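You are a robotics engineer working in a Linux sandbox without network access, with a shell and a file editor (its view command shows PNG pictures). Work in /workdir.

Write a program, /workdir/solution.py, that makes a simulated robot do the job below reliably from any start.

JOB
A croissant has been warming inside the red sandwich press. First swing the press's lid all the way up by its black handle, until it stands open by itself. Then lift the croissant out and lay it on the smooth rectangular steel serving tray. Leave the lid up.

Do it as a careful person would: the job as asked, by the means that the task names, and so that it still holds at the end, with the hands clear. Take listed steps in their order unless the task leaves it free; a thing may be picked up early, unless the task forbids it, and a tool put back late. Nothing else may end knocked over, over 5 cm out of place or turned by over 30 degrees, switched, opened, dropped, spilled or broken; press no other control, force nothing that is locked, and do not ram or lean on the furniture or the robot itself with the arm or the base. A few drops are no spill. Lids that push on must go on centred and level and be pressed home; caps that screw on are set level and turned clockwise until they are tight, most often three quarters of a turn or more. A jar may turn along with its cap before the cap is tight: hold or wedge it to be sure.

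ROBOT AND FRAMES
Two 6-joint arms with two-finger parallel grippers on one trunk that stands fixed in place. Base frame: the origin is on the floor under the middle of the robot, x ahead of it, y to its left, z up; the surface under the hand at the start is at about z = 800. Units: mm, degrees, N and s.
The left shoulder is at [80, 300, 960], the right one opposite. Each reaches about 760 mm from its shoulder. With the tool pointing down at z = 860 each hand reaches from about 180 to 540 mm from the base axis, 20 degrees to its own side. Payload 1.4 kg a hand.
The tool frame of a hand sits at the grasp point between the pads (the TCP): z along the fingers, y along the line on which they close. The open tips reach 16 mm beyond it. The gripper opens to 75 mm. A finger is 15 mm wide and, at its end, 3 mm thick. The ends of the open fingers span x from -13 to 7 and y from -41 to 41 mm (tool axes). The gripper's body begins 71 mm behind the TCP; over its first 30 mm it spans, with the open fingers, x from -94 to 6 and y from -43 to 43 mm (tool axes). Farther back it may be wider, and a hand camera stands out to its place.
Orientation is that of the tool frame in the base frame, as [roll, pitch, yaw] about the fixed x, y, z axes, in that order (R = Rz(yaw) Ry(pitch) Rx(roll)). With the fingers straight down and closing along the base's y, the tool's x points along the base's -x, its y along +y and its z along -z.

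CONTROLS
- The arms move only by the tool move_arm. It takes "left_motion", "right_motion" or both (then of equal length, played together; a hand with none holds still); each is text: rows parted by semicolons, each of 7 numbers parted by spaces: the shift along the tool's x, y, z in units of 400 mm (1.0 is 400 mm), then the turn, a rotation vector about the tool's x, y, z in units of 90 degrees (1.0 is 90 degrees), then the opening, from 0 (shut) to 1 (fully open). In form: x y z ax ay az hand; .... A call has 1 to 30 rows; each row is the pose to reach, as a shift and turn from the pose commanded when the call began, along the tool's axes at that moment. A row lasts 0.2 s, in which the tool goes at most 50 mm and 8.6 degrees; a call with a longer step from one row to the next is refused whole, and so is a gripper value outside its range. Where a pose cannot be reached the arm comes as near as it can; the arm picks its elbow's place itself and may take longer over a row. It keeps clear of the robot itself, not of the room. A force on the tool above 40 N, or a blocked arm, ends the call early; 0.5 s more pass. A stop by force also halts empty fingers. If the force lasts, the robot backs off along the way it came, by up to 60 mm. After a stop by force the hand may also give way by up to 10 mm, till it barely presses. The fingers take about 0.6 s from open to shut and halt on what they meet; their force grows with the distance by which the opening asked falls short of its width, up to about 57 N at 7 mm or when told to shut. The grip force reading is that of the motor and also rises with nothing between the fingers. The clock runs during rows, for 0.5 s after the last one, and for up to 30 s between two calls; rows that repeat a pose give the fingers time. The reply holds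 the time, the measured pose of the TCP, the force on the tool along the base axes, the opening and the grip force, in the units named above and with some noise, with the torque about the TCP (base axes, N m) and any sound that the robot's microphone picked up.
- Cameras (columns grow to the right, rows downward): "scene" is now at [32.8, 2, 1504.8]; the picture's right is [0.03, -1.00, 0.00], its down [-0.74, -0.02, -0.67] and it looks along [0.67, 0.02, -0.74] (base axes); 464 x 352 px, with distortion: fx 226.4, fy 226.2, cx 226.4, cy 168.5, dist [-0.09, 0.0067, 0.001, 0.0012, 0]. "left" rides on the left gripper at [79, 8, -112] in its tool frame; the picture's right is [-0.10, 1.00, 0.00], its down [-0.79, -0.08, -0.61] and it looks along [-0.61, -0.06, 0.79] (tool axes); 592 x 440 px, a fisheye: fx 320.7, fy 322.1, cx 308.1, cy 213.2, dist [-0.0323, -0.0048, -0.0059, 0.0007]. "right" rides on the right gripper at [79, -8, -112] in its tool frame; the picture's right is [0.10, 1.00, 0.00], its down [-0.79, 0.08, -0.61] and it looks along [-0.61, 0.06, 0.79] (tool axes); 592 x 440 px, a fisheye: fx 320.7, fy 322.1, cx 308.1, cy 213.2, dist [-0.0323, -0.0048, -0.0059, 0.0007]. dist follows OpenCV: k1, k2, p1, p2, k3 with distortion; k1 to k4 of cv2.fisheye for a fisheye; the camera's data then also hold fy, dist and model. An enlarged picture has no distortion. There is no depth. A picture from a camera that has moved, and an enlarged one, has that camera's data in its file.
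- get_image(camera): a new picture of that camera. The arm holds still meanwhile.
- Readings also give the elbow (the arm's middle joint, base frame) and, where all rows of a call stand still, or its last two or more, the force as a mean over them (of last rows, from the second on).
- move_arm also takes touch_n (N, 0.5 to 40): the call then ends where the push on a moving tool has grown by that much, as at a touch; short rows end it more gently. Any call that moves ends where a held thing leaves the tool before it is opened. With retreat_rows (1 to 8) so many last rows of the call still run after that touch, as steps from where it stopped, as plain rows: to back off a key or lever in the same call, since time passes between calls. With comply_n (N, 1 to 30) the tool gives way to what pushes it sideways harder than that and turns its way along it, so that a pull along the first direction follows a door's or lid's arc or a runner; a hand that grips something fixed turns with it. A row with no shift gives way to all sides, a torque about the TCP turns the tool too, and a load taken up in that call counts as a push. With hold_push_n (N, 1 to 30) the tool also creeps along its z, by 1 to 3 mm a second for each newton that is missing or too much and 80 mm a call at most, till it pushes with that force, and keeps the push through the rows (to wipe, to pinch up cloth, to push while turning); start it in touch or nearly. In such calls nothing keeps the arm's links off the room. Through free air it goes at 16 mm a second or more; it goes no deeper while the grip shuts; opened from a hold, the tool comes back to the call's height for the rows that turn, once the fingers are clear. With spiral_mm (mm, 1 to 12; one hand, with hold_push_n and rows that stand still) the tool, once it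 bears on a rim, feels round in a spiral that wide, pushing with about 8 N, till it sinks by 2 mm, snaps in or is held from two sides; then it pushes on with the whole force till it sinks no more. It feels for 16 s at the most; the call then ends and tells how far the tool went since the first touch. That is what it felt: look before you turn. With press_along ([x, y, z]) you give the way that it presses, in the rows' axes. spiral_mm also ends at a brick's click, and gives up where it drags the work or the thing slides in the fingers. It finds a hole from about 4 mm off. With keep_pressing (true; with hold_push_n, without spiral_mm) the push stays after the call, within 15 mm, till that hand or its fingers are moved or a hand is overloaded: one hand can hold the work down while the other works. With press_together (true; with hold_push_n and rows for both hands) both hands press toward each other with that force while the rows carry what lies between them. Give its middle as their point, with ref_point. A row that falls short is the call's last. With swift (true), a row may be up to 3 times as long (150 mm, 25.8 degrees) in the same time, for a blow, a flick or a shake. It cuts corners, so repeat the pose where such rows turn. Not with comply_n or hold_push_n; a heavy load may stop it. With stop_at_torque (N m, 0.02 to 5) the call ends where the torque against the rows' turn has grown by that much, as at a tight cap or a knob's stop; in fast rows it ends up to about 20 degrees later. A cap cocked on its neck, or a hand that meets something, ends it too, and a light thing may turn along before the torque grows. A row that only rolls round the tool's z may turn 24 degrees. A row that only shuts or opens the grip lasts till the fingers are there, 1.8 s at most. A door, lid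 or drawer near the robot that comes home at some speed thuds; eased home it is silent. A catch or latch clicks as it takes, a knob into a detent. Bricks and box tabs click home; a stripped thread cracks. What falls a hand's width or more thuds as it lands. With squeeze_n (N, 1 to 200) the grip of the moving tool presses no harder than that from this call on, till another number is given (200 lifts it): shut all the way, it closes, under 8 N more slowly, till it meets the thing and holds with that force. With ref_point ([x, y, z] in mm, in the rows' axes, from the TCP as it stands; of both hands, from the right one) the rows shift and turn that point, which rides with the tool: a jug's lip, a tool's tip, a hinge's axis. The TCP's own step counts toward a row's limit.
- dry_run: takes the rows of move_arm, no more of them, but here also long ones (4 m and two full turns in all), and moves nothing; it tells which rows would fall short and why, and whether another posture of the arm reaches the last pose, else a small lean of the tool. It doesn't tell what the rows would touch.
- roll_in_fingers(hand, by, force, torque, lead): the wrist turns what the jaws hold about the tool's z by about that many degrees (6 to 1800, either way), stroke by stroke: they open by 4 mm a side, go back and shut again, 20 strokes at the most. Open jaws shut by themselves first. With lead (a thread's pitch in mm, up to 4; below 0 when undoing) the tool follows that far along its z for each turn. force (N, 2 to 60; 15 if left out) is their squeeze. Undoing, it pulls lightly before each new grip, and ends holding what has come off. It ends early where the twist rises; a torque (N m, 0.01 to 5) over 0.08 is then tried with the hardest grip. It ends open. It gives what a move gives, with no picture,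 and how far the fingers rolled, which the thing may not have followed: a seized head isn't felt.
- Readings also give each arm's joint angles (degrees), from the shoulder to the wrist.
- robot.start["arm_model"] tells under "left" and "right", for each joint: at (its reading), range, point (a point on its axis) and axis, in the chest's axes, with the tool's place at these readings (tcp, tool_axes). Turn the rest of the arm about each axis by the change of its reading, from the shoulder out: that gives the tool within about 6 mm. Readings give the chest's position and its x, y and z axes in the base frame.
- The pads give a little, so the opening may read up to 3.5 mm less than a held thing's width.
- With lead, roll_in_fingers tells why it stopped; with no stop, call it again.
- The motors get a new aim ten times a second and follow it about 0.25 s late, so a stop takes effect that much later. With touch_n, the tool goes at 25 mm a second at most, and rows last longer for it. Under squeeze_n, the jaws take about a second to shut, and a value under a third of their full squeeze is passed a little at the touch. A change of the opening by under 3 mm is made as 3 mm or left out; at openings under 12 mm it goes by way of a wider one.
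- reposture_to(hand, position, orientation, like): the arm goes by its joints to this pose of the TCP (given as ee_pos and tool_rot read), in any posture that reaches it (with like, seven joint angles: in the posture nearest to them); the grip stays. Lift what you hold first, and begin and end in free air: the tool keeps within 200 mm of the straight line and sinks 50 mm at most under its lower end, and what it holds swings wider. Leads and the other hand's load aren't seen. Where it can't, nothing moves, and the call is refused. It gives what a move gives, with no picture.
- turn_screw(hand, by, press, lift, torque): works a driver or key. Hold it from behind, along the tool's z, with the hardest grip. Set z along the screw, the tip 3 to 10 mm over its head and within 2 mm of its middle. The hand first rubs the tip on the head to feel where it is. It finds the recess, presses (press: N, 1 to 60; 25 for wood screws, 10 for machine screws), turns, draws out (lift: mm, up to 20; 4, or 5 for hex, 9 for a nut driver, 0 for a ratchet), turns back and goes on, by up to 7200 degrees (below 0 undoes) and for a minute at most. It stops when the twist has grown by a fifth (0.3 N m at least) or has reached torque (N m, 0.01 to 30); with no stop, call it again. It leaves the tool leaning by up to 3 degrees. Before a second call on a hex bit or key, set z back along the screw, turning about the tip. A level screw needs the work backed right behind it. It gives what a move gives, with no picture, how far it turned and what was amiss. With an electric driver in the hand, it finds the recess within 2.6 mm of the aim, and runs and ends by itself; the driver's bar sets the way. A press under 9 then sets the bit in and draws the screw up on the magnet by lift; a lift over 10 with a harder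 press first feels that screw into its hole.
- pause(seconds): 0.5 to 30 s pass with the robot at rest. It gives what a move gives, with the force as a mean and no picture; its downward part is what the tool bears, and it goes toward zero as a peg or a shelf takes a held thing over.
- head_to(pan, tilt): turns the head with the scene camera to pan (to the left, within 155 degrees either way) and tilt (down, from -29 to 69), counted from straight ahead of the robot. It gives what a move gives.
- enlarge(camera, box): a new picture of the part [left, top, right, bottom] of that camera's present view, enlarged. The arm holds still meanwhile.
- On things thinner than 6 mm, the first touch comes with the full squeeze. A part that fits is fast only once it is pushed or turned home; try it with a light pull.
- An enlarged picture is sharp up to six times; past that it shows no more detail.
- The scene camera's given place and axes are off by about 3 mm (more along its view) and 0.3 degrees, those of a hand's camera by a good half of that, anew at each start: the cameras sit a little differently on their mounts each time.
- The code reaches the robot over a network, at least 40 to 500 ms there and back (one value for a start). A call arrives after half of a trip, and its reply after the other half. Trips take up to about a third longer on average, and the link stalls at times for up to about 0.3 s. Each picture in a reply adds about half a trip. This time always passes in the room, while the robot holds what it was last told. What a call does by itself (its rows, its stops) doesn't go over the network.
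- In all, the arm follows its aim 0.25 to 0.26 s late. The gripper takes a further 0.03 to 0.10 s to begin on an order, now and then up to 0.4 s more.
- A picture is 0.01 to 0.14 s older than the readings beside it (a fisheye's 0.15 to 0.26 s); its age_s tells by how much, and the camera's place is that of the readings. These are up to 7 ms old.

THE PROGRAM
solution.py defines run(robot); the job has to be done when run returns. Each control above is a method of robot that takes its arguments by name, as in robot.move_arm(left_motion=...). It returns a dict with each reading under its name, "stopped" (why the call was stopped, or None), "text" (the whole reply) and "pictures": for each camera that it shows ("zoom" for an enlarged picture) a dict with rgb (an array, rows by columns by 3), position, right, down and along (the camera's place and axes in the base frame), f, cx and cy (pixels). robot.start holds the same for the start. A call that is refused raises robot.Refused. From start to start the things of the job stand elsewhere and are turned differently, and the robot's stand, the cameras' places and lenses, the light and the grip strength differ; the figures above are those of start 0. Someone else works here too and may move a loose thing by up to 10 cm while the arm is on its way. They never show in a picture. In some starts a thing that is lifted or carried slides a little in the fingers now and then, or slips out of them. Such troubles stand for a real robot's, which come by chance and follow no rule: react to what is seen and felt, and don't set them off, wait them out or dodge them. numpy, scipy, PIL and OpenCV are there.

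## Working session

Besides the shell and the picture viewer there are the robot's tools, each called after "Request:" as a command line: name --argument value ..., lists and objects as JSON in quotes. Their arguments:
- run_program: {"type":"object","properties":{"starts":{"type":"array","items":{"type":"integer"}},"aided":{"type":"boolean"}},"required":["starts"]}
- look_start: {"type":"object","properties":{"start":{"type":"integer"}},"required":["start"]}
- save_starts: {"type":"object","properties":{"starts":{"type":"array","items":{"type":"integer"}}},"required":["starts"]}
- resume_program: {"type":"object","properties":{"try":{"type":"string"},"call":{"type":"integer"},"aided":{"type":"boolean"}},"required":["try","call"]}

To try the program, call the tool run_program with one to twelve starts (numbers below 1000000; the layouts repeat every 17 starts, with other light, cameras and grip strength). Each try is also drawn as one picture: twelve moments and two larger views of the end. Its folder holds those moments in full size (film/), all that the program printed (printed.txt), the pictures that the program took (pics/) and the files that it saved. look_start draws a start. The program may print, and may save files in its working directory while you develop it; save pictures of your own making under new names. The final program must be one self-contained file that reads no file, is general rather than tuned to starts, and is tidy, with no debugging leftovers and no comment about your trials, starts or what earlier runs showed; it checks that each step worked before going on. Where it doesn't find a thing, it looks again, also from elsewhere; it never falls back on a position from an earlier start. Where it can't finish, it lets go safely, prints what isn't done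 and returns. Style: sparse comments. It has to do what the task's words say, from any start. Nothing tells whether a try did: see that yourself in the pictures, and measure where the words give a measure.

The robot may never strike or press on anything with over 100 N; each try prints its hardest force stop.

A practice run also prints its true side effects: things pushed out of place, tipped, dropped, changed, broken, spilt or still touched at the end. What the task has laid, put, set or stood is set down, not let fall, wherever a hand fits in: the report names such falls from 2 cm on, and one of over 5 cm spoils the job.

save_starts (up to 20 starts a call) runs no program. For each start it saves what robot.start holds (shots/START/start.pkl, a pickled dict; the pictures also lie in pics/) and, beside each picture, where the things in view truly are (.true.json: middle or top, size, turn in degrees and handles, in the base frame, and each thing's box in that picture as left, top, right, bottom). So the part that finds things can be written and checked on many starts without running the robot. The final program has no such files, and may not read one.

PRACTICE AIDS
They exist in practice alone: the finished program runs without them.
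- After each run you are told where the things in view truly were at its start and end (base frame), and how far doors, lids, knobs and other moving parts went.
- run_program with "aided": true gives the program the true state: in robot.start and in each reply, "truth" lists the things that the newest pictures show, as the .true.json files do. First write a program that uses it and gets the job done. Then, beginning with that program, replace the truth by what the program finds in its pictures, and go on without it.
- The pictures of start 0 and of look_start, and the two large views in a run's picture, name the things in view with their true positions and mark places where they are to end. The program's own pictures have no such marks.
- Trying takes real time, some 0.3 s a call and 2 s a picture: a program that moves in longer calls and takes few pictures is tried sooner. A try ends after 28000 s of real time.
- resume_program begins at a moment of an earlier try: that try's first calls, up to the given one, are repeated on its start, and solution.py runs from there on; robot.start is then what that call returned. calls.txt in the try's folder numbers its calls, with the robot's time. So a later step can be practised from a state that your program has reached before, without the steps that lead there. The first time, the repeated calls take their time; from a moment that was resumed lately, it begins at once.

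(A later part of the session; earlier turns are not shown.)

View /workdir/dev/m0.png

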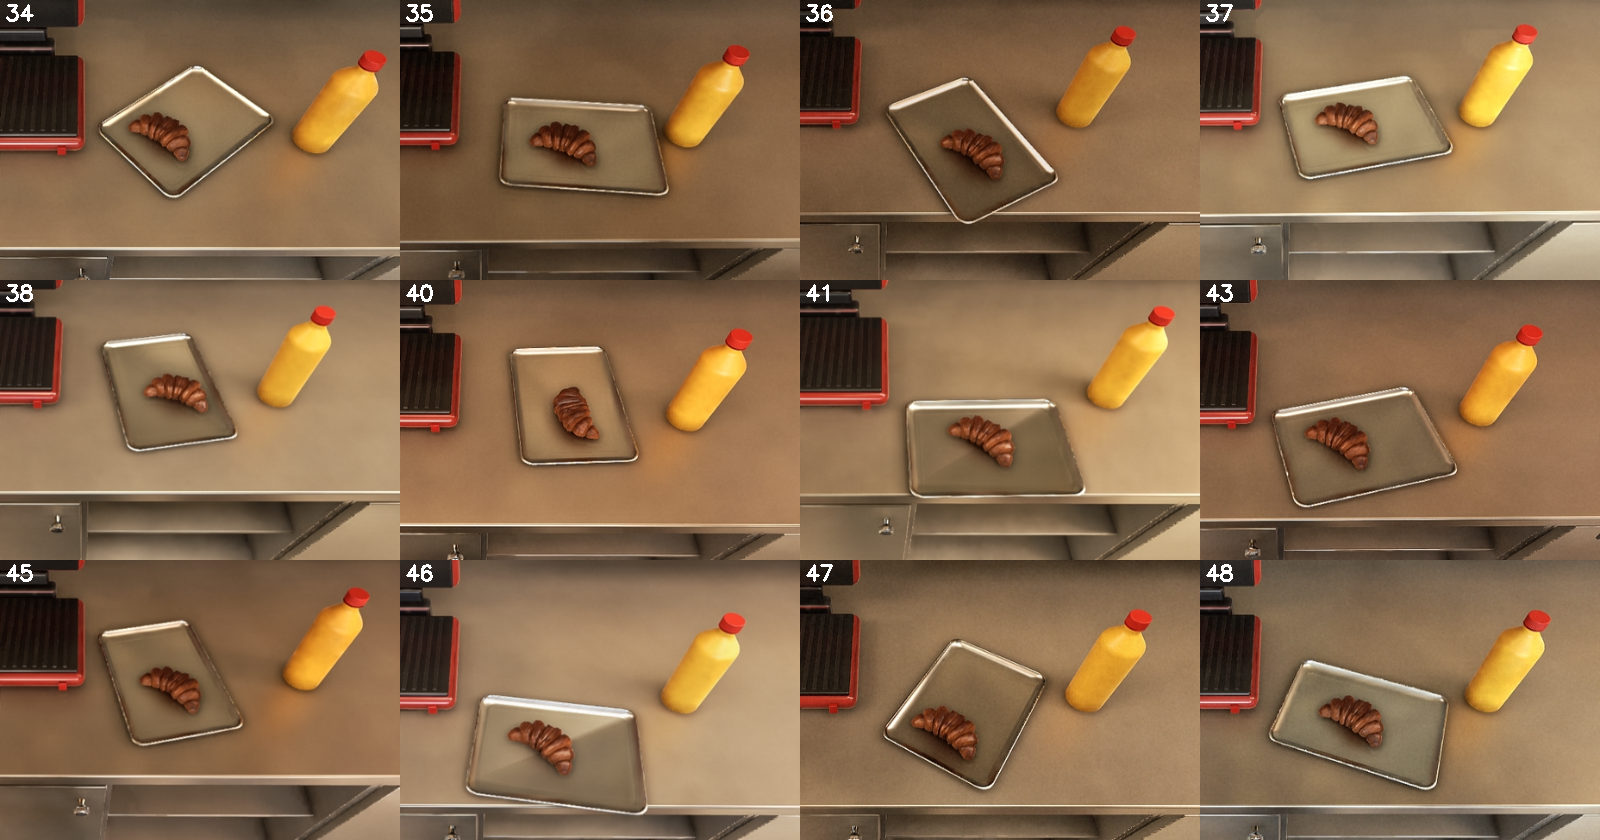

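```bash
cd /workdir && grep -A14 'carry.travel' runs/011_start45/log.txt | cut -c1-190; grep 'match_hand' runs/011_start45/log.txt; cat runs/011_start45/printed.txt
```

```text
l carry.travel t78 p [ 503.  -173.5  873.8] lead [ 0.9 -1.4 -1.1] [-0.3 -0.1 -0.3] F [-2.  1. -1.] w 35.0 sl 14  
  pic 21 g.holds_croissant ('croissant', [487.0, -170.0, 844.0], '')
    holds_croissant left True
  pic 22 recheck_tray.tray_match
    match_tray [ 516.6 -156.3] 98.0 0.44
l set_down.steer t79 p [ 505.6 -174.9  865.9] lead [-0.7 -1.4 -0.2] [-0.3 -0.1 -0.6] F [ 8. -7. -0.] w 35.0 sl 15  
l lay.set_down t80 p [ 504.3 -174.4  858.7] lead [ 0.6 -1.9 -1. ] [-0.5 -0.2 -0.5] F [-5.  4.  0.] w 35.0 sl 16  
l lay.set_down t81 p [ 506.  -175.7  857.7] lead [-1.1 -0.6 -5.5] [-0.1  0.2 -0.6] F [ 3. -3.  2.] w 35.0 sl 17  
l lay.set_down t82 p [ 505.4 -176.6  853.4] lead [-0.5  0.3 -6.7] [ 0.   0.4 -0.5] F [ 3. -2.  1.] w 35.0 sl 18  
l lay.set_down t82 p [ 505.6 -178.4  851. ] lead [-0.7  2.1 -9.8] [ 0.3  0.7 -0.4] F [-5.  3.  3.] w 35.0 sl 19  
l lay.set_down t84 p [ 505.4 -176.3  852.5] lead [-0.5  0.  -2.3] [-0.   0.2 -0.3] F [-7.  6. -0.] w 30.1 sl 17  
l lay.set_down t85 p [ 505.3 -176.   857. ] lead [-0.4 -0.3 -0.7] [-0.1  0.  -0.2] F [-5.  5.  1.] w 52.2 sl 16  
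l lay.set_down t86 p [ 504.9 -176.2  860.3] lead [-0.  -0.1  2.1] [-0.3  0.  -0.1] F [0. 0. 0.] w 75.0 sl 15  
l serve.move_croissant t87 p [ 505.3 -175.9  860.2] lead [-0.4 -0.4  2.2] [-0.3  0.  -0.2] F [-3.  2. -0.] w 75.0 sl 15  
l move_croissant.withdraw t88 p [ 485.  -147.9  903.6] lead [0.8 0.5 7.8] [-0.8 -0.6 -0.1] F [ 5. -5. -0.] w 75.0 sl 36  
    match_hand [ 11.5  12.8 -31.1] [ 0.7  5.5 -0.3] 0.94
    match_hand [ 14.3  15.3 -35.2] [ 1.4  5.  -0.7] 0.94
    match_hand [-26.7  -6.7  -3.9] [-0.   0.1 -1.7] 0.93
    match_hand [-23.4  -6.4  -4.3] [-0.   0.2 -2.1] 0.93
    match_hand [-19.9  -3.6  -6.9] [-0.   0.2 -2.3] 0.91
    match_hand [-18.8  -2.1  -7.6] [-0.   0.3 -2.2] 0.92
Done: the lid stands open and the croissant lies on the tray.
```

Request:
run_program --starts '[100,101,102,103,104,105,106,107,108,109,110,111]'

```text
start 100: the program ran to its end; ended at 132 s after 76 calls; force stops 0; side effects: none; picture: runs/012_start100/film.png
truly, at the start (base frame, mm): sandwich press plate middle [545.0, 190.0, 903.0], turned to 4.3 degrees (shut 0.0, open 100.0); wholemeal croissant middle [517.0, 190.0, 869.0]; serving tray middle [406.0, -153.0, 807.0], turned 124.0 degrees; ham and cheese sandwich middle [340.0, 430.0, 815.0]; syrup bottle middle [470.0, -370.0, 920.0], turned -180.0 degrees; sandwich press switch middle [429.0, 80.0, 828.0], turned to -7.0 degrees (shut -7.0, open 7.0); sandwich press middle [566.0, 190.0, 834.0], turned -90.0 degrees; cream key middle [565.0, 565.0, 1085.0], slid to -0.0 (shut 0.0, open 4.0)
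truly, at the end (base frame, mm): sandwich press plate middle [729.0, 190.0, 1006.0], turned to 100.0 degrees (shut 0.0, open 100.0); wholemeal croissant middle [390.0, -161.0, 820.0]; serving tray middle [403.0, -152.0, 807.0], turned 124.0 degrees; ham and cheese sandwich middle [340.0, 430.0, 815.0]; syrup bottle middle [470.0, -370.0, 920.0], turned -180.0 degrees; sandwich press switch middle [429.0, 80.0, 828.0], turned to -7.0 degrees (shut -7.0, open 7.0); sandwich press middle [566.0, 190.0, 834.0], turned -90.0 degrees; cream key middle [565.0, 565.0, 1085.0], slid to -0.0 (shut 0.0, open 4.0)
truly, parts that move: sandwich press plate turns from 0 (shut) to 100 (open) degrees: 4.3 at the start, 4.3 to 100 on the way, 100 at the end; sandwich press switch turns from -7 (shut) to 7 (open) degrees: -7 at the start, -7 to -7 on the way, -7 at the end; cream key slides from 0 (shut) to 4 (open) mm: -0 at the start, -0 to -0 on the way, -0 at the end; cream well lid turns from 0 (shut) to 88 (open) degrees: -0 at the start, -0 to -0 on the way, -0 at the end
Done: the lid stands open and the croissant lies on the tray.

start 101: the program ran to its end; ended at 97 s after 76 calls; force stops 0; side effects: none; picture: runs/012_start101/film.png
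truly, at the start (base frame, mm): sandwich press plate middle [545.0, 140.0, 903.0], turned to 4.3 degrees (shut 0.0, open 100.0); serving tray middle [389.0, -146.0, 807.0], turned -97.0 degrees; ham and cheese sandwich middle [340.0, 380.0, 815.0]; syrup bottle middle [470.0, -420.0, 920.0], turned -180.0 degrees; sandwich press switch middle [429.0, 30.0, 828.0], turned to -7.0 degrees (shut -7.0, open 7.0); sandwich press middle [566.0, 140.0, 834.0], turned -90.0 degrees; cream key middle [565.0, 515.0, 1085.0], slid to -0.0 (shut 0.0, open 4.0); power switch of the cream whipper middle [559.0, 645.0, 1000.0], turned to 90.0 degrees (shut 0.0, open 90.0); highball middle [742.0, -320.0, 1145.0], turned -105.0 degrees
truly, at the end (base frame, mm): sandwich press plate middle [729.0, 140.0, 1006.0], turned to 100.0 degrees (shut 0.0, open 100.0); wholemeal croissant middle [366.0, -143.0, 820.0]; serving tray middle [389.0, -146.0, 807.0], turned -97.0 degrees; ham and cheese sandwich middle [340.0, 380.0, 815.0]; syrup bottle middle [470.0, -420.0, 920.0], turned -180.0 degrees; cream key middle [565.0, 515.0, 1085.0], slid to -0.0 (shut 0.0, open 4.0); sandwich press switch middle [429.0, 30.0, 828.0], turned to -7.0 degrees (shut -7.0, open 7.0); sandwich press middle [566.0, 140.0, 834.0], turned -90.0 degrees; power switch of the cream whipper middle [559.0, 645.0, 1000.0], turned to 90.0 degrees (shut 0.0, open 90.0)
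truly, parts that move: sandwich press plate turns from 0 (shut) to 100 (open) degrees: 4.3 at the start, 4.3 to 100 on the way, 100 at the end; sandwich press switch turns from -7 (shut) to 7 (open) degrees: -7 at the start, -7 to -7 on the way, -7 at the end; cream key slides from 0 (shut) to 4 (open) mm: -0 at the start, -0 to -0 on the way, -0 at the end; power switch of the cream whipper turns from 0 (shut) to 90 (open) degrees: 90 at the start, 90 to 90 on the way, 90 at the end; cream well lid turns from 0 (shut) to 88 (open) degrees: -0 at the start, -0 to -0 on the way, -0 at the end
Done: the lid stands open and the croissant lies on the tray.

start 102: the program ran to its end; ended at 100 s after 78 calls; force stops 0; side effects: none; picture: runs/012_start102/film.png
truly, at the start (base frame, mm): sandwich press plate middle [545.0, 140.0, 903.0], turned to 4.3 degrees (shut 0.0, open 100.0); serving tray middle [503.0, -198.0, 807.0], turned -142.0 degrees; ham and cheese sandwich middle [340.0, 380.0, 815.0]; syrup bottle middle [470.0, -420.0, 920.0], turned -180.0 degrees; sandwich press switch middle [429.0, 30.0, 828.0], turned to -7.0 degrees (shut -7.0, open 7.0); sandwich press middle [566.0, 140.0, 834.0], turned -90.0 degrees; cream key middle [565.0, 515.0, 1085.0], slid to -0.0 (shut 0.0, open 4.0); highball middle [742.0, -320.0, 1145.0], turned -105.0 degrees
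truly, at the end (base frame, mm): sandwich press plate middle [729.0, 140.0, 1006.0], turned to 100.0 degrees (shut 0.0, open 100.0); wholemeal croissant middle [480.0, -149.0, 820.0]; serving tray middle [501.0, -197.0, 807.0], turned -141.0 degrees; ham and cheese sandwich middle [340.0, 380.0, 815.0]; syrup bottle middle [470.0, -420.0, 920.0], turned -180.0 degrees; cream key middle [565.0, 515.0, 1085.0], slid to -0.0 (shut 0.0, open 4.0); sandwich press switch middle [429.0, 30.0, 828.0], turned to -7.0 degrees (shut -7.0, open 7.0); sandwich press middle [566.0, 140.0, 834.0], turned -90.0 degrees; power switch of the cream whipper middle [559.0, 645.0, 1000.0], turned to 90.0 degrees (shut 0.0, open 90.0)
truly, parts that move: sandwich press plate turns from 0 (shut) to 100 (open) degrees: 4.3 at the start, 4.3 to 100 on the way, 100 at the end; sandwich press switch turns from -7 (shut) to 7 (open) degrees: -7 at the start, -7 to -7 on the way, -7 at the end; cream key slides from 0 (shut) to 4 (open) mm: -0 at the start, -0 to -0 on the way, -0 at the end; power switch of the cream whipper turns from 0 (shut) to 90 (open) degrees: 90 at the start, 90 to 90 on the way, 90 at the end; cream well lid turns from 0 (shut) to 88 (open) degrees: -0 at the start, -0 to -0 on the way, -0 at the end
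Done: the lid stands open and the croissant lies on the tray.

start 103: the program ran to its end; ended at 109 s after 77 calls; force stops 0; side effects: none; picture: runs/012_start103/film.png
truly, at the start (base frame, mm): sandwich press plate middle [545.0, 190.0, 903.0], turned to 4.3 degrees (shut 0.0, open 100.0); wholemeal croissant middle [517.0, 190.0, 869.0]; serving tray middle [448.0, -176.0, 807.0], turned 175.0 degrees; ham and cheese sandwich middle [340.0, 430.0, 815.0]; syrup bottle middle [470.0, -370.0, 920.0], turned -180.0 degrees; sandwich press switch middle [429.0, 80.0, 828.0], turned to -7.0 degrees (shut -7.0, open 7.0); sandwich press middle [566.0, 190.0, 834.0], turned -90.0 degrees; cream key middle [565.0, 565.0, 1085.0], slid to -0.0 (shut 0.0, open 4.0)
truly, at the end (base frame, mm): sandwich press plate middle [729.0, 190.0, 1006.0], turned to 100.0 degrees (shut 0.0, open 100.0); wholemeal croissant middle [459.0, -153.0, 820.0]; serving tray middle [447.0, -176.0, 807.0], turned 175.0 degrees; ham and cheese sandwich middle [340.0, 430.0, 815.0]; syrup bottle middle [470.0, -370.0, 920.0], turned -180.0 degrees; sandwich press switch middle [429.0, 80.0, 828.0], turned to -7.0 degrees (shut -7.0, open 7.0); sandwich press middle [566.0, 190.0, 834.0], turned -90.0 degrees; cream key middle [565.0, 565.0, 1085.0], slid to -0.0 (shut 0.0, open 4.0)
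truly, parts that move: sandwich press plate turns from 0 (shut) to 100 (open) degrees: 4.3 at the start, 4.3 to 100 on the way, 100 at the end; sandwich press switch turns from -7 (shut) to 7 (open) degrees: -7 at the start, -7 to -7 on the way, -7 at the end; cream key slides from 0 (shut) to 4 (open) mm: -0 at the start, -0 to -0 on the way, -0 at the end; cream well lid turns from 0 (shut) to 88 (open) degrees: -0 at the start, -0 to -0 on the way, -0 at the end
Done: the lid stands open and the croissant lies on the tray.

start 104: the program ran to its end; ended at 194 s after 146 calls; force stops 0; side effects: press was pushed out of place; picture: runs/012_start104/film.png
truly, at the start (base frame, mm): sandwich press plate middle [595.0, 190.0, 903.0], turned to 4.3 degrees (shut 0.0, open 100.0); wholemeal croissant middle [567.0, 190.0, 869.0]; serving tray middle [455.0, -155.0, 807.0], turned 116.0 degrees; ham and cheese sandwich middle [390.0, 430.0, 815.0]; syrup bottle middle [520.0, -370.0, 920.0], turned -180.0 degrees; sandwich press switch middle [479.0, 80.0, 828.0], turned to -7.0 degrees (shut -7.0, open 7.0); sandwich press middle [616.0, 190.0, 834.0], turned -90.0 degrees
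truly, at the end (base frame, mm): sandwich press plate middle [708.0, 182.0, 1006.0], turned to 100.0 degrees (shut 0.0, open 100.0); wholemeal croissant middle [454.0, -158.0, 819.0]; serving tray middle [455.0, -155.0, 807.0], turned 117.0 degrees; ham and cheese sandwich middle [390.0, 430.0, 815.0]; sandwich press switch middle [402.0, 89.0, 828.0], turned to -7.0 degrees (shut -7.0, open 7.0); syrup bottle middle [520.0, -370.0, 920.0], turned -180.0 degrees; sandwich press middle [545.0, 191.0, 834.0], turned -93.0 degrees
truly, parts that move: sandwich press plate turns from 0 (shut) to 100 (open) degrees: 4.3 at the start, 3.8 to 100 on the way, 100 at the end; sandwich press switch turns from -7 (shut) to 7 (open) degrees: -7 at the start, -7 to -7 on the way, -7 at the end; cream key slides from 0 (shut) to 4 (open) mm: -0 at the start, -0 to -0 on the way, -0 at the end; cream well lid turns from 0 (shut) to 88 (open) degrees: -0 at the start, -0 to -0 on the way, -0 at the end
Done: the lid stands open and the croissant lies on the tray.

start 105: the program ran to its end; ended at 92 s after 69 calls; force stops 0; side effects: none; picture: runs/012_start105/film.png
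truly, at the start (base frame, mm): sandwich press plate middle [595.0, 190.0, 903.0], turned to 4.3 degrees (shut 0.0, open 100.0); wholemeal croissant middle [567.0, 190.0, 869.0]; serving tray middle [497.0, -148.0, 807.0], turned -169.0 degrees; ham and cheese sandwich middle [390.0, 430.0, 815.0]; syrup bottle middle [520.0, -370.0, 920.0], turned -180.0 degrees; sandwich press switch middle [479.0, 80.0, 828.0], turned to -7.0 degrees (shut -7.0, open 7.0); sandwich press middle [616.0, 190.0, 834.0], turned -90.0 degrees
truly, at the end (base frame, mm): sandwich press plate middle [779.0, 190.0, 1006.0], turned to 100.0 degrees (shut 0.0, open 100.0); wholemeal croissant middle [496.0, -115.0, 820.0]; serving tray middle [497.0, -148.0, 807.0], turned -169.0 degrees; ham and cheese sandwich middle [390.0, 430.0, 815.0]; syrup bottle middle [520.0, -370.0, 920.0], turned -180.0 degrees; sandwich press switch middle [479.0, 80.0, 828.0], turned to -7.0 degrees (shut -7.0, open 7.0); sandwich press middle [616.0, 190.0, 834.0], turned -90.0 degrees; cream key middle [615.0, 565.0, 1085.0], slid to -0.0 (shut 0.0, open 4.0)
truly, parts that move: sandwich press plate turns from 0 (shut) to 100 (open) degrees: 4.3 at the start, 4.3 to 100 on the way, 100 at the end; sandwich press switch turns from -7 (shut) to 7 (open) degrees: -7 at the start, -7 to -7 on the way, -7 at the end; cream key slides from 0 (shut) to 4 (open) mm: -0 at the start, -0 to -0 on the way, -0 at the end; cream well lid turns from 0 (shut) to 88 (open) degrees: -0 at the start, -0 to -0 on the way, -0 at the end
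Done: the lid stands open and the croissant lies on the tray.

start 106: the program ran to its end; ended at 96 s after 74 calls; force stops 0; side effects: none; picture: runs/012_start106/film.png
truly, at the start (base frame, mm): sandwich press plate middle [595.0, 190.0, 903.0], turned to 4.3 degrees (shut 0.0, open 100.0); wholemeal croissant middle [567.0, 190.0, 869.0]; serving tray middle [539.0, -157.0, 807.0], turned -81.0 degrees; ham and cheese sandwich middle [390.0, 430.0, 815.0]; syrup bottle middle [520.0, -370.0, 920.0], turned -180.0 degrees; sandwich press switch middle [479.0, 80.0, 828.0], turned to -7.0 degrees (shut -7.0, open 7.0); sandwich press middle [616.0, 190.0, 834.0], turned -90.0 degrees
truly, at the end (base frame, mm): sandwich press plate middle [780.0, 189.0, 1006.0], turned to 100.0 degrees (shut 0.0, open 100.0); wholemeal croissant middle [492.0, -185.0, 820.0]; serving tray middle [535.0, -157.0, 807.0], turned -81.0 degrees; ham and cheese sandwich middle [390.0, 430.0, 815.0]; syrup bottle middle [520.0, -370.0, 920.0], turned -180.0 degrees; sandwich press switch middle [479.0, 82.0, 828.0], turned to -7.0 degrees (shut -7.0, open 7.0); sandwich press middle [617.0, 191.0, 834.0], turned -91.0 degrees; cream key middle [615.0, 565.0, 1085.0], slid to -0.0 (shut 0.0, open 4.0)
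truly, parts that move: sandwich press plate turns from 0 (shut) to 100 (open) degrees: 4.3 at the start, 4.3 to 100 on the way, 100 at the end; sandwich press switch turns from -7 (shut) to 7 (open) degrees: -7 at the start, -7 to -7 on the way, -7 at the end; cream key slides from 0 (shut) to 4 (open) mm: -0 at the start, -0 to -0 on the way, -0 at the end; cream well lid turns from 0 (shut) to 88 (open) degrees: -0 at the start, -0 to -0 on the way, -0 at the end
Done: the lid stands open and the croissant lies on the tray.

start 107: the program ran to its end; ended at 127 s after 80 calls; force stops 0; side effects: none; picture: runs/012_start107/film.png
truly, at the start (base frame, mm): sandwich press plate middle [545.0, 90.0, 903.0], turned to 4.3 degrees (shut 0.0, open 100.0); serving tray middle [442.0, -222.0, 807.0], turned -99.0 degrees; ham and cheese sandwich middle [340.0, 330.0, 815.0]; syrup bottle middle [470.0, -470.0, 920.0], turned -180.0 degrees; sandwich press switch middle [429.0, -20.0, 828.0], turned to -7.0 degrees (shut -7.0, open 7.0); sandwich press middle [566.0, 90.0, 834.0], turned -90.0 degrees; cream key middle [565.0, 465.0, 1085.0], slid to -0.0 (shut 0.0, open 4.0); power switch of the cream whipper middle [559.0, 595.0, 1000.0], turned to 90.0 degrees (shut 0.0, open 90.0); highball middle [742.0, -370.0, 1145.0], turned -105.0 degrees
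truly, at the end (base frame, mm): sandwich press plate middle [729.0, 90.0, 1006.0], turned to 100.0 degrees (shut 0.0, open 100.0); wholemeal croissant middle [398.0, -220.0, 820.0]; serving tray middle [440.0, -222.0, 807.0], turned -99.0 degrees; ham and cheese sandwich middle [340.0, 330.0, 815.0]; syrup bottle middle [470.0, -470.0, 920.0], turned -180.0 degrees; cream key middle [565.0, 465.0, 1085.0], slid to -0.0 (shut 0.0, open 4.0); power switch of the cream whipper middle [559.0, 595.0, 1000.0], turned to 90.0 degrees (shut 0.0, open 90.0)
truly, parts that move: sandwich press plate turns from 0 (shut) to 100 (open) degrees: 4.3 at the start, 4.3 to 100 on the way, 100 at the end; sandwich press switch turns from -7 (shut) to 7 (open) degrees: -7 at the start, -7 to -7 on the way, -7 at the end; cream key slides from 0 (shut) to 4 (open) mm: -0 at the start, -0 to -0 on the way, -0 at the end; power switch of the cream whipper turns from 0 (shut) to 90 (open) degrees: 90 at the start, 90 to 90 on the way, 90 at the end; cream well lid turns from 0 (shut) to 88 (open) degrees: -0 at the start, -0 to -0 on the way, -0 at the end
Done: the lid stands open and the croissant lies on the tray.

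start 108: the program ran to its end; ended at 119 s after 75 calls; force stops 0; side effects: none; picture: runs/012_start108/film.png
truly, at the start (base frame, mm): sandwich press plate middle [545.0, 190.0, 903.0], turned to 4.3 degrees (shut 0.0, open 100.0); wholemeal croissant middle [517.0, 190.0, 869.0]; serving tray middle [507.0, -168.0, 807.0], turned 94.0 degrees; ham and cheese sandwich middle [340.0, 430.0, 815.0]; syrup bottle middle [470.0, -370.0, 920.0], turned -180.0 degrees; sandwich press switch middle [429.0, 80.0, 828.0], turned to -7.0 degrees (shut -7.0, open 7.0); sandwich press middle [566.0, 190.0, 834.0], turned -90.0 degrees; cream key middle [565.0, 565.0, 1085.0], slid to -0.0 (shut 0.0, open 4.0)
truly, at the end (base frame, mm): sandwich press plate middle [729.0, 190.0, 1006.0], turned to 100.0 degrees (shut 0.0, open 100.0); wholemeal croissant middle [474.0, -166.0, 820.0]; serving tray middle [507.0, -165.0, 807.0], turned 93.0 degrees; ham and cheese sandwich middle [340.0, 430.0, 815.0]; syrup bottle middle [470.0, -370.0, 920.0], turned -180.0 degrees; sandwich press switch middle [429.0, 80.0, 828.0], turned to -7.0 degrees (shut -7.0, open 7.0); cream key middle [565.0, 565.0, 1085.0], slid to -0.0 (shut 0.0, open 4.0); sandwich press middle [566.0, 190.0, 834.0], turned -90.0 degrees
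truly, parts that move: sandwich press plate turns from 0 (shut) to 100 (open) degrees: 4.3 at the start, 4.3 to 100 on the way, 100 at the end; sandwich press switch turns from -7 (shut) to 7 (open) degrees: -7 at the start, -7 to -7 on the way, -7 at the end; cream key slides from 0 (shut) to 4 (open) mm: -0 at the start, -0 to -0 on the way, -0 at the end; cream well lid turns from 0 (shut) to 88 (open) degrees: -0 at the start, -0 to -0 on the way, -0 at the end
Done: the lid stands open and the croissant lies on the tray.

start 109: the program ran to its end; ended at 105 s after 74 calls; force stops 0; side effects: none; picture: runs/012_start109/film.png
truly, at the start (base frame, mm): sandwich press plate middle [595.0, 140.0, 903.0], turned to 4.3 degrees (shut 0.0, open 100.0); wholemeal croissant middle [567.0, 140.0, 869.0]; serving tray middle [405.0, -181.0, 807.0], turned 1.0 degrees; ham and cheese sandwich middle [390.0, 380.0, 815.0]; syrup bottle middle [520.0, -420.0, 920.0], turned -180.0 degrees; sandwich press switch middle [479.0, 30.0, 828.0], turned to -7.0 degrees (shut -7.0, open 7.0); sandwich press middle [616.0, 140.0, 834.0], turned -90.0 degrees; cream key middle [615.0, 515.0, 1085.0], slid to -0.0 (shut 0.0, open 4.0)
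truly, at the end (base frame, mm): sandwich press plate middle [779.0, 140.0, 1006.0], turned to 100.0 degrees (shut 0.0, open 100.0); wholemeal croissant middle [418.0, -159.0, 820.0]; serving tray middle [404.0, -181.0, 807.0], turned 1.0 degrees; ham and cheese sandwich middle [390.0, 380.0, 815.0]; syrup bottle middle [520.0, -420.0, 920.0], turned -180.0 degrees; cream key middle [615.0, 515.0, 1085.0], slid to -0.0 (shut 0.0, open 4.0); sandwich press switch middle [479.0, 30.0, 828.0], turned to -7.0 degrees (shut -7.0, open 7.0)
truly, parts that move: sandwich press plate turns from 0 (shut) to 100 (open) degrees: 4.3 at the start, 4.3 to 100 on the way, 100 at the end; sandwich press switch turns from -7 (shut) to 7 (open) degrees: -7 at the start, -7 to -7 on the way, -7 at the end; cream key slides from 0 (shut) to 4 (open) mm: -0 at the start, -0 to -0 on the way, -0 at the end; cream well lid turns from 0 (shut) to 88 (open) degrees: -0 at the start, -0 to -0 on the way, -0 at the end
Done: the lid stands open and the croissant lies on the tray.

start 110: the program ran to its end; ended at 125 s after 73 calls; force stops 0; side effects: none; picture: runs/012_start110/film.png
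truly, at the start (base frame, mm): sandwich press plate middle [545.0, 190.0, 903.0], turned to 4.3 degrees (shut 0.0, open 100.0); wholemeal croissant middle [517.0, 190.0, 869.0]; serving tray middle [557.0, -123.0, 807.0], turned 177.0 degrees; ham and cheese sandwich middle [340.0, 430.0, 815.0]; syrup bottle middle [470.0, -370.0, 920.0], turned -180.0 degrees; sandwich press switch middle [429.0, 80.0, 828.0], turned to -7.0 degrees (shut -7.0, open 7.0); sandwich press middle [566.0, 190.0, 834.0], turned -90.0 degrees; cream key middle [565.0, 565.0, 1085.0], slid to -0.0 (shut 0.0, open 4.0)
truly, at the end (base frame, mm): sandwich press plate middle [729.0, 190.0, 1006.0], turned to 100.0 degrees (shut 0.0, open 100.0); wholemeal croissant middle [559.0, -70.0, 820.0]; serving tray middle [557.0, -123.0, 807.0], turned 177.0 degrees; ham and cheese sandwich middle [340.0, 430.0, 815.0]; syrup bottle middle [470.0, -370.0, 920.0], turned -180.0 degrees; sandwich press switch middle [429.0, 80.0, 828.0], turned to -7.0 degrees (shut -7.0, open 7.0); cream key middle [565.0, 565.0, 1085.0], slid to -0.0 (shut 0.0, open 4.0); sandwich press middle [566.0, 190.0, 834.0], turned -90.0 degrees
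truly, parts that move: sandwich press plate turns from 0 (shut) to 100 (open) degrees: 4.3 at the start, 4 to 100 on the way, 100 at the end; sandwich press switch turns from -7 (shut) to 7 (open) degrees: -7 at the start, -7 to -7 on the way, -7 at the end; cream key slides from 0 (shut) to 4 (open) mm: -0 at the start, -0 to -0 on the way, -0 at the end; cream well lid turns from 0 (shut) to 88 (open) degrees: -0 at the start, -0 to -0 on the way, -0 at the end
Done: the lid stands open and the croissant lies on the tray.

start 111: the program ran to its end; ended at 97 s after 78 calls; force stops 0; side effects: none; picture: runs/012_start111/film.png
truly, at the start (base frame, mm): sandwich press plate middle [545.0, 190.0, 903.0], turned to 4.3 degrees (shut 0.0, open 100.0); wholemeal croissant middle [517.0, 190.0, 869.0]; serving tray middle [403.0, -143.0, 807.0], turned -167.0 degrees; ham and cheese sandwich middle [340.0, 430.0, 815.0]; syrup bottle middle [470.0, -370.0, 920.0], turned -180.0 degrees; sandwich press switch middle [429.0, 80.0, 828.0], turned to -7.0 degrees (shut -7.0, open 7.0); sandwich press middle [566.0, 190.0, 834.0], turned -90.0 degrees; cream key middle [565.0, 565.0, 1085.0], slid to -0.0 (shut 0.0, open 4.0)
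truly, at the end (base frame, mm): sandwich press plate middle [729.0, 190.0, 1006.0], turned to 100.0 degrees (shut 0.0, open 100.0); wholemeal croissant middle [415.0, -124.0, 819.0]; serving tray middle [406.0, -145.0, 807.0], turned -167.0 degrees; ham and cheese sandwich middle [340.0, 430.0, 815.0]; syrup bottle middle [470.0, -370.0, 920.0], turned -180.0 degrees; sandwich press switch middle [429.0, 80.0, 828.0], turned to -7.0 degrees (shut -7.0, open 7.0); sandwich press middle [566.0, 190.0, 834.0], turned -90.0 degrees; cream key middle [565.0, 565.0, 1085.0], slid to -0.0 (shut 0.0, open 4.0)
truly, parts that move: sandwich press plate turns from 0 (shut) to 100 (open) degrees: 4.3 at the start, 4 to 100 on the way, 100 at the end; sandwich press switch turns from -7 (shut) to 7 (open) degrees: -7 at the start, -7 to -7 on the way, -7 at the end; cream key slides from 0 (shut) to 4 (open) mm: -0 at the start, -0 to -0 on the way, -0 at the end; cream well lid turns from 0 (shut) to 88 (open) degrees: -0 at the start, -0 to -0 on the way, -0 at the end
Done: the lid stands open and the croissant lies on the tray.
```

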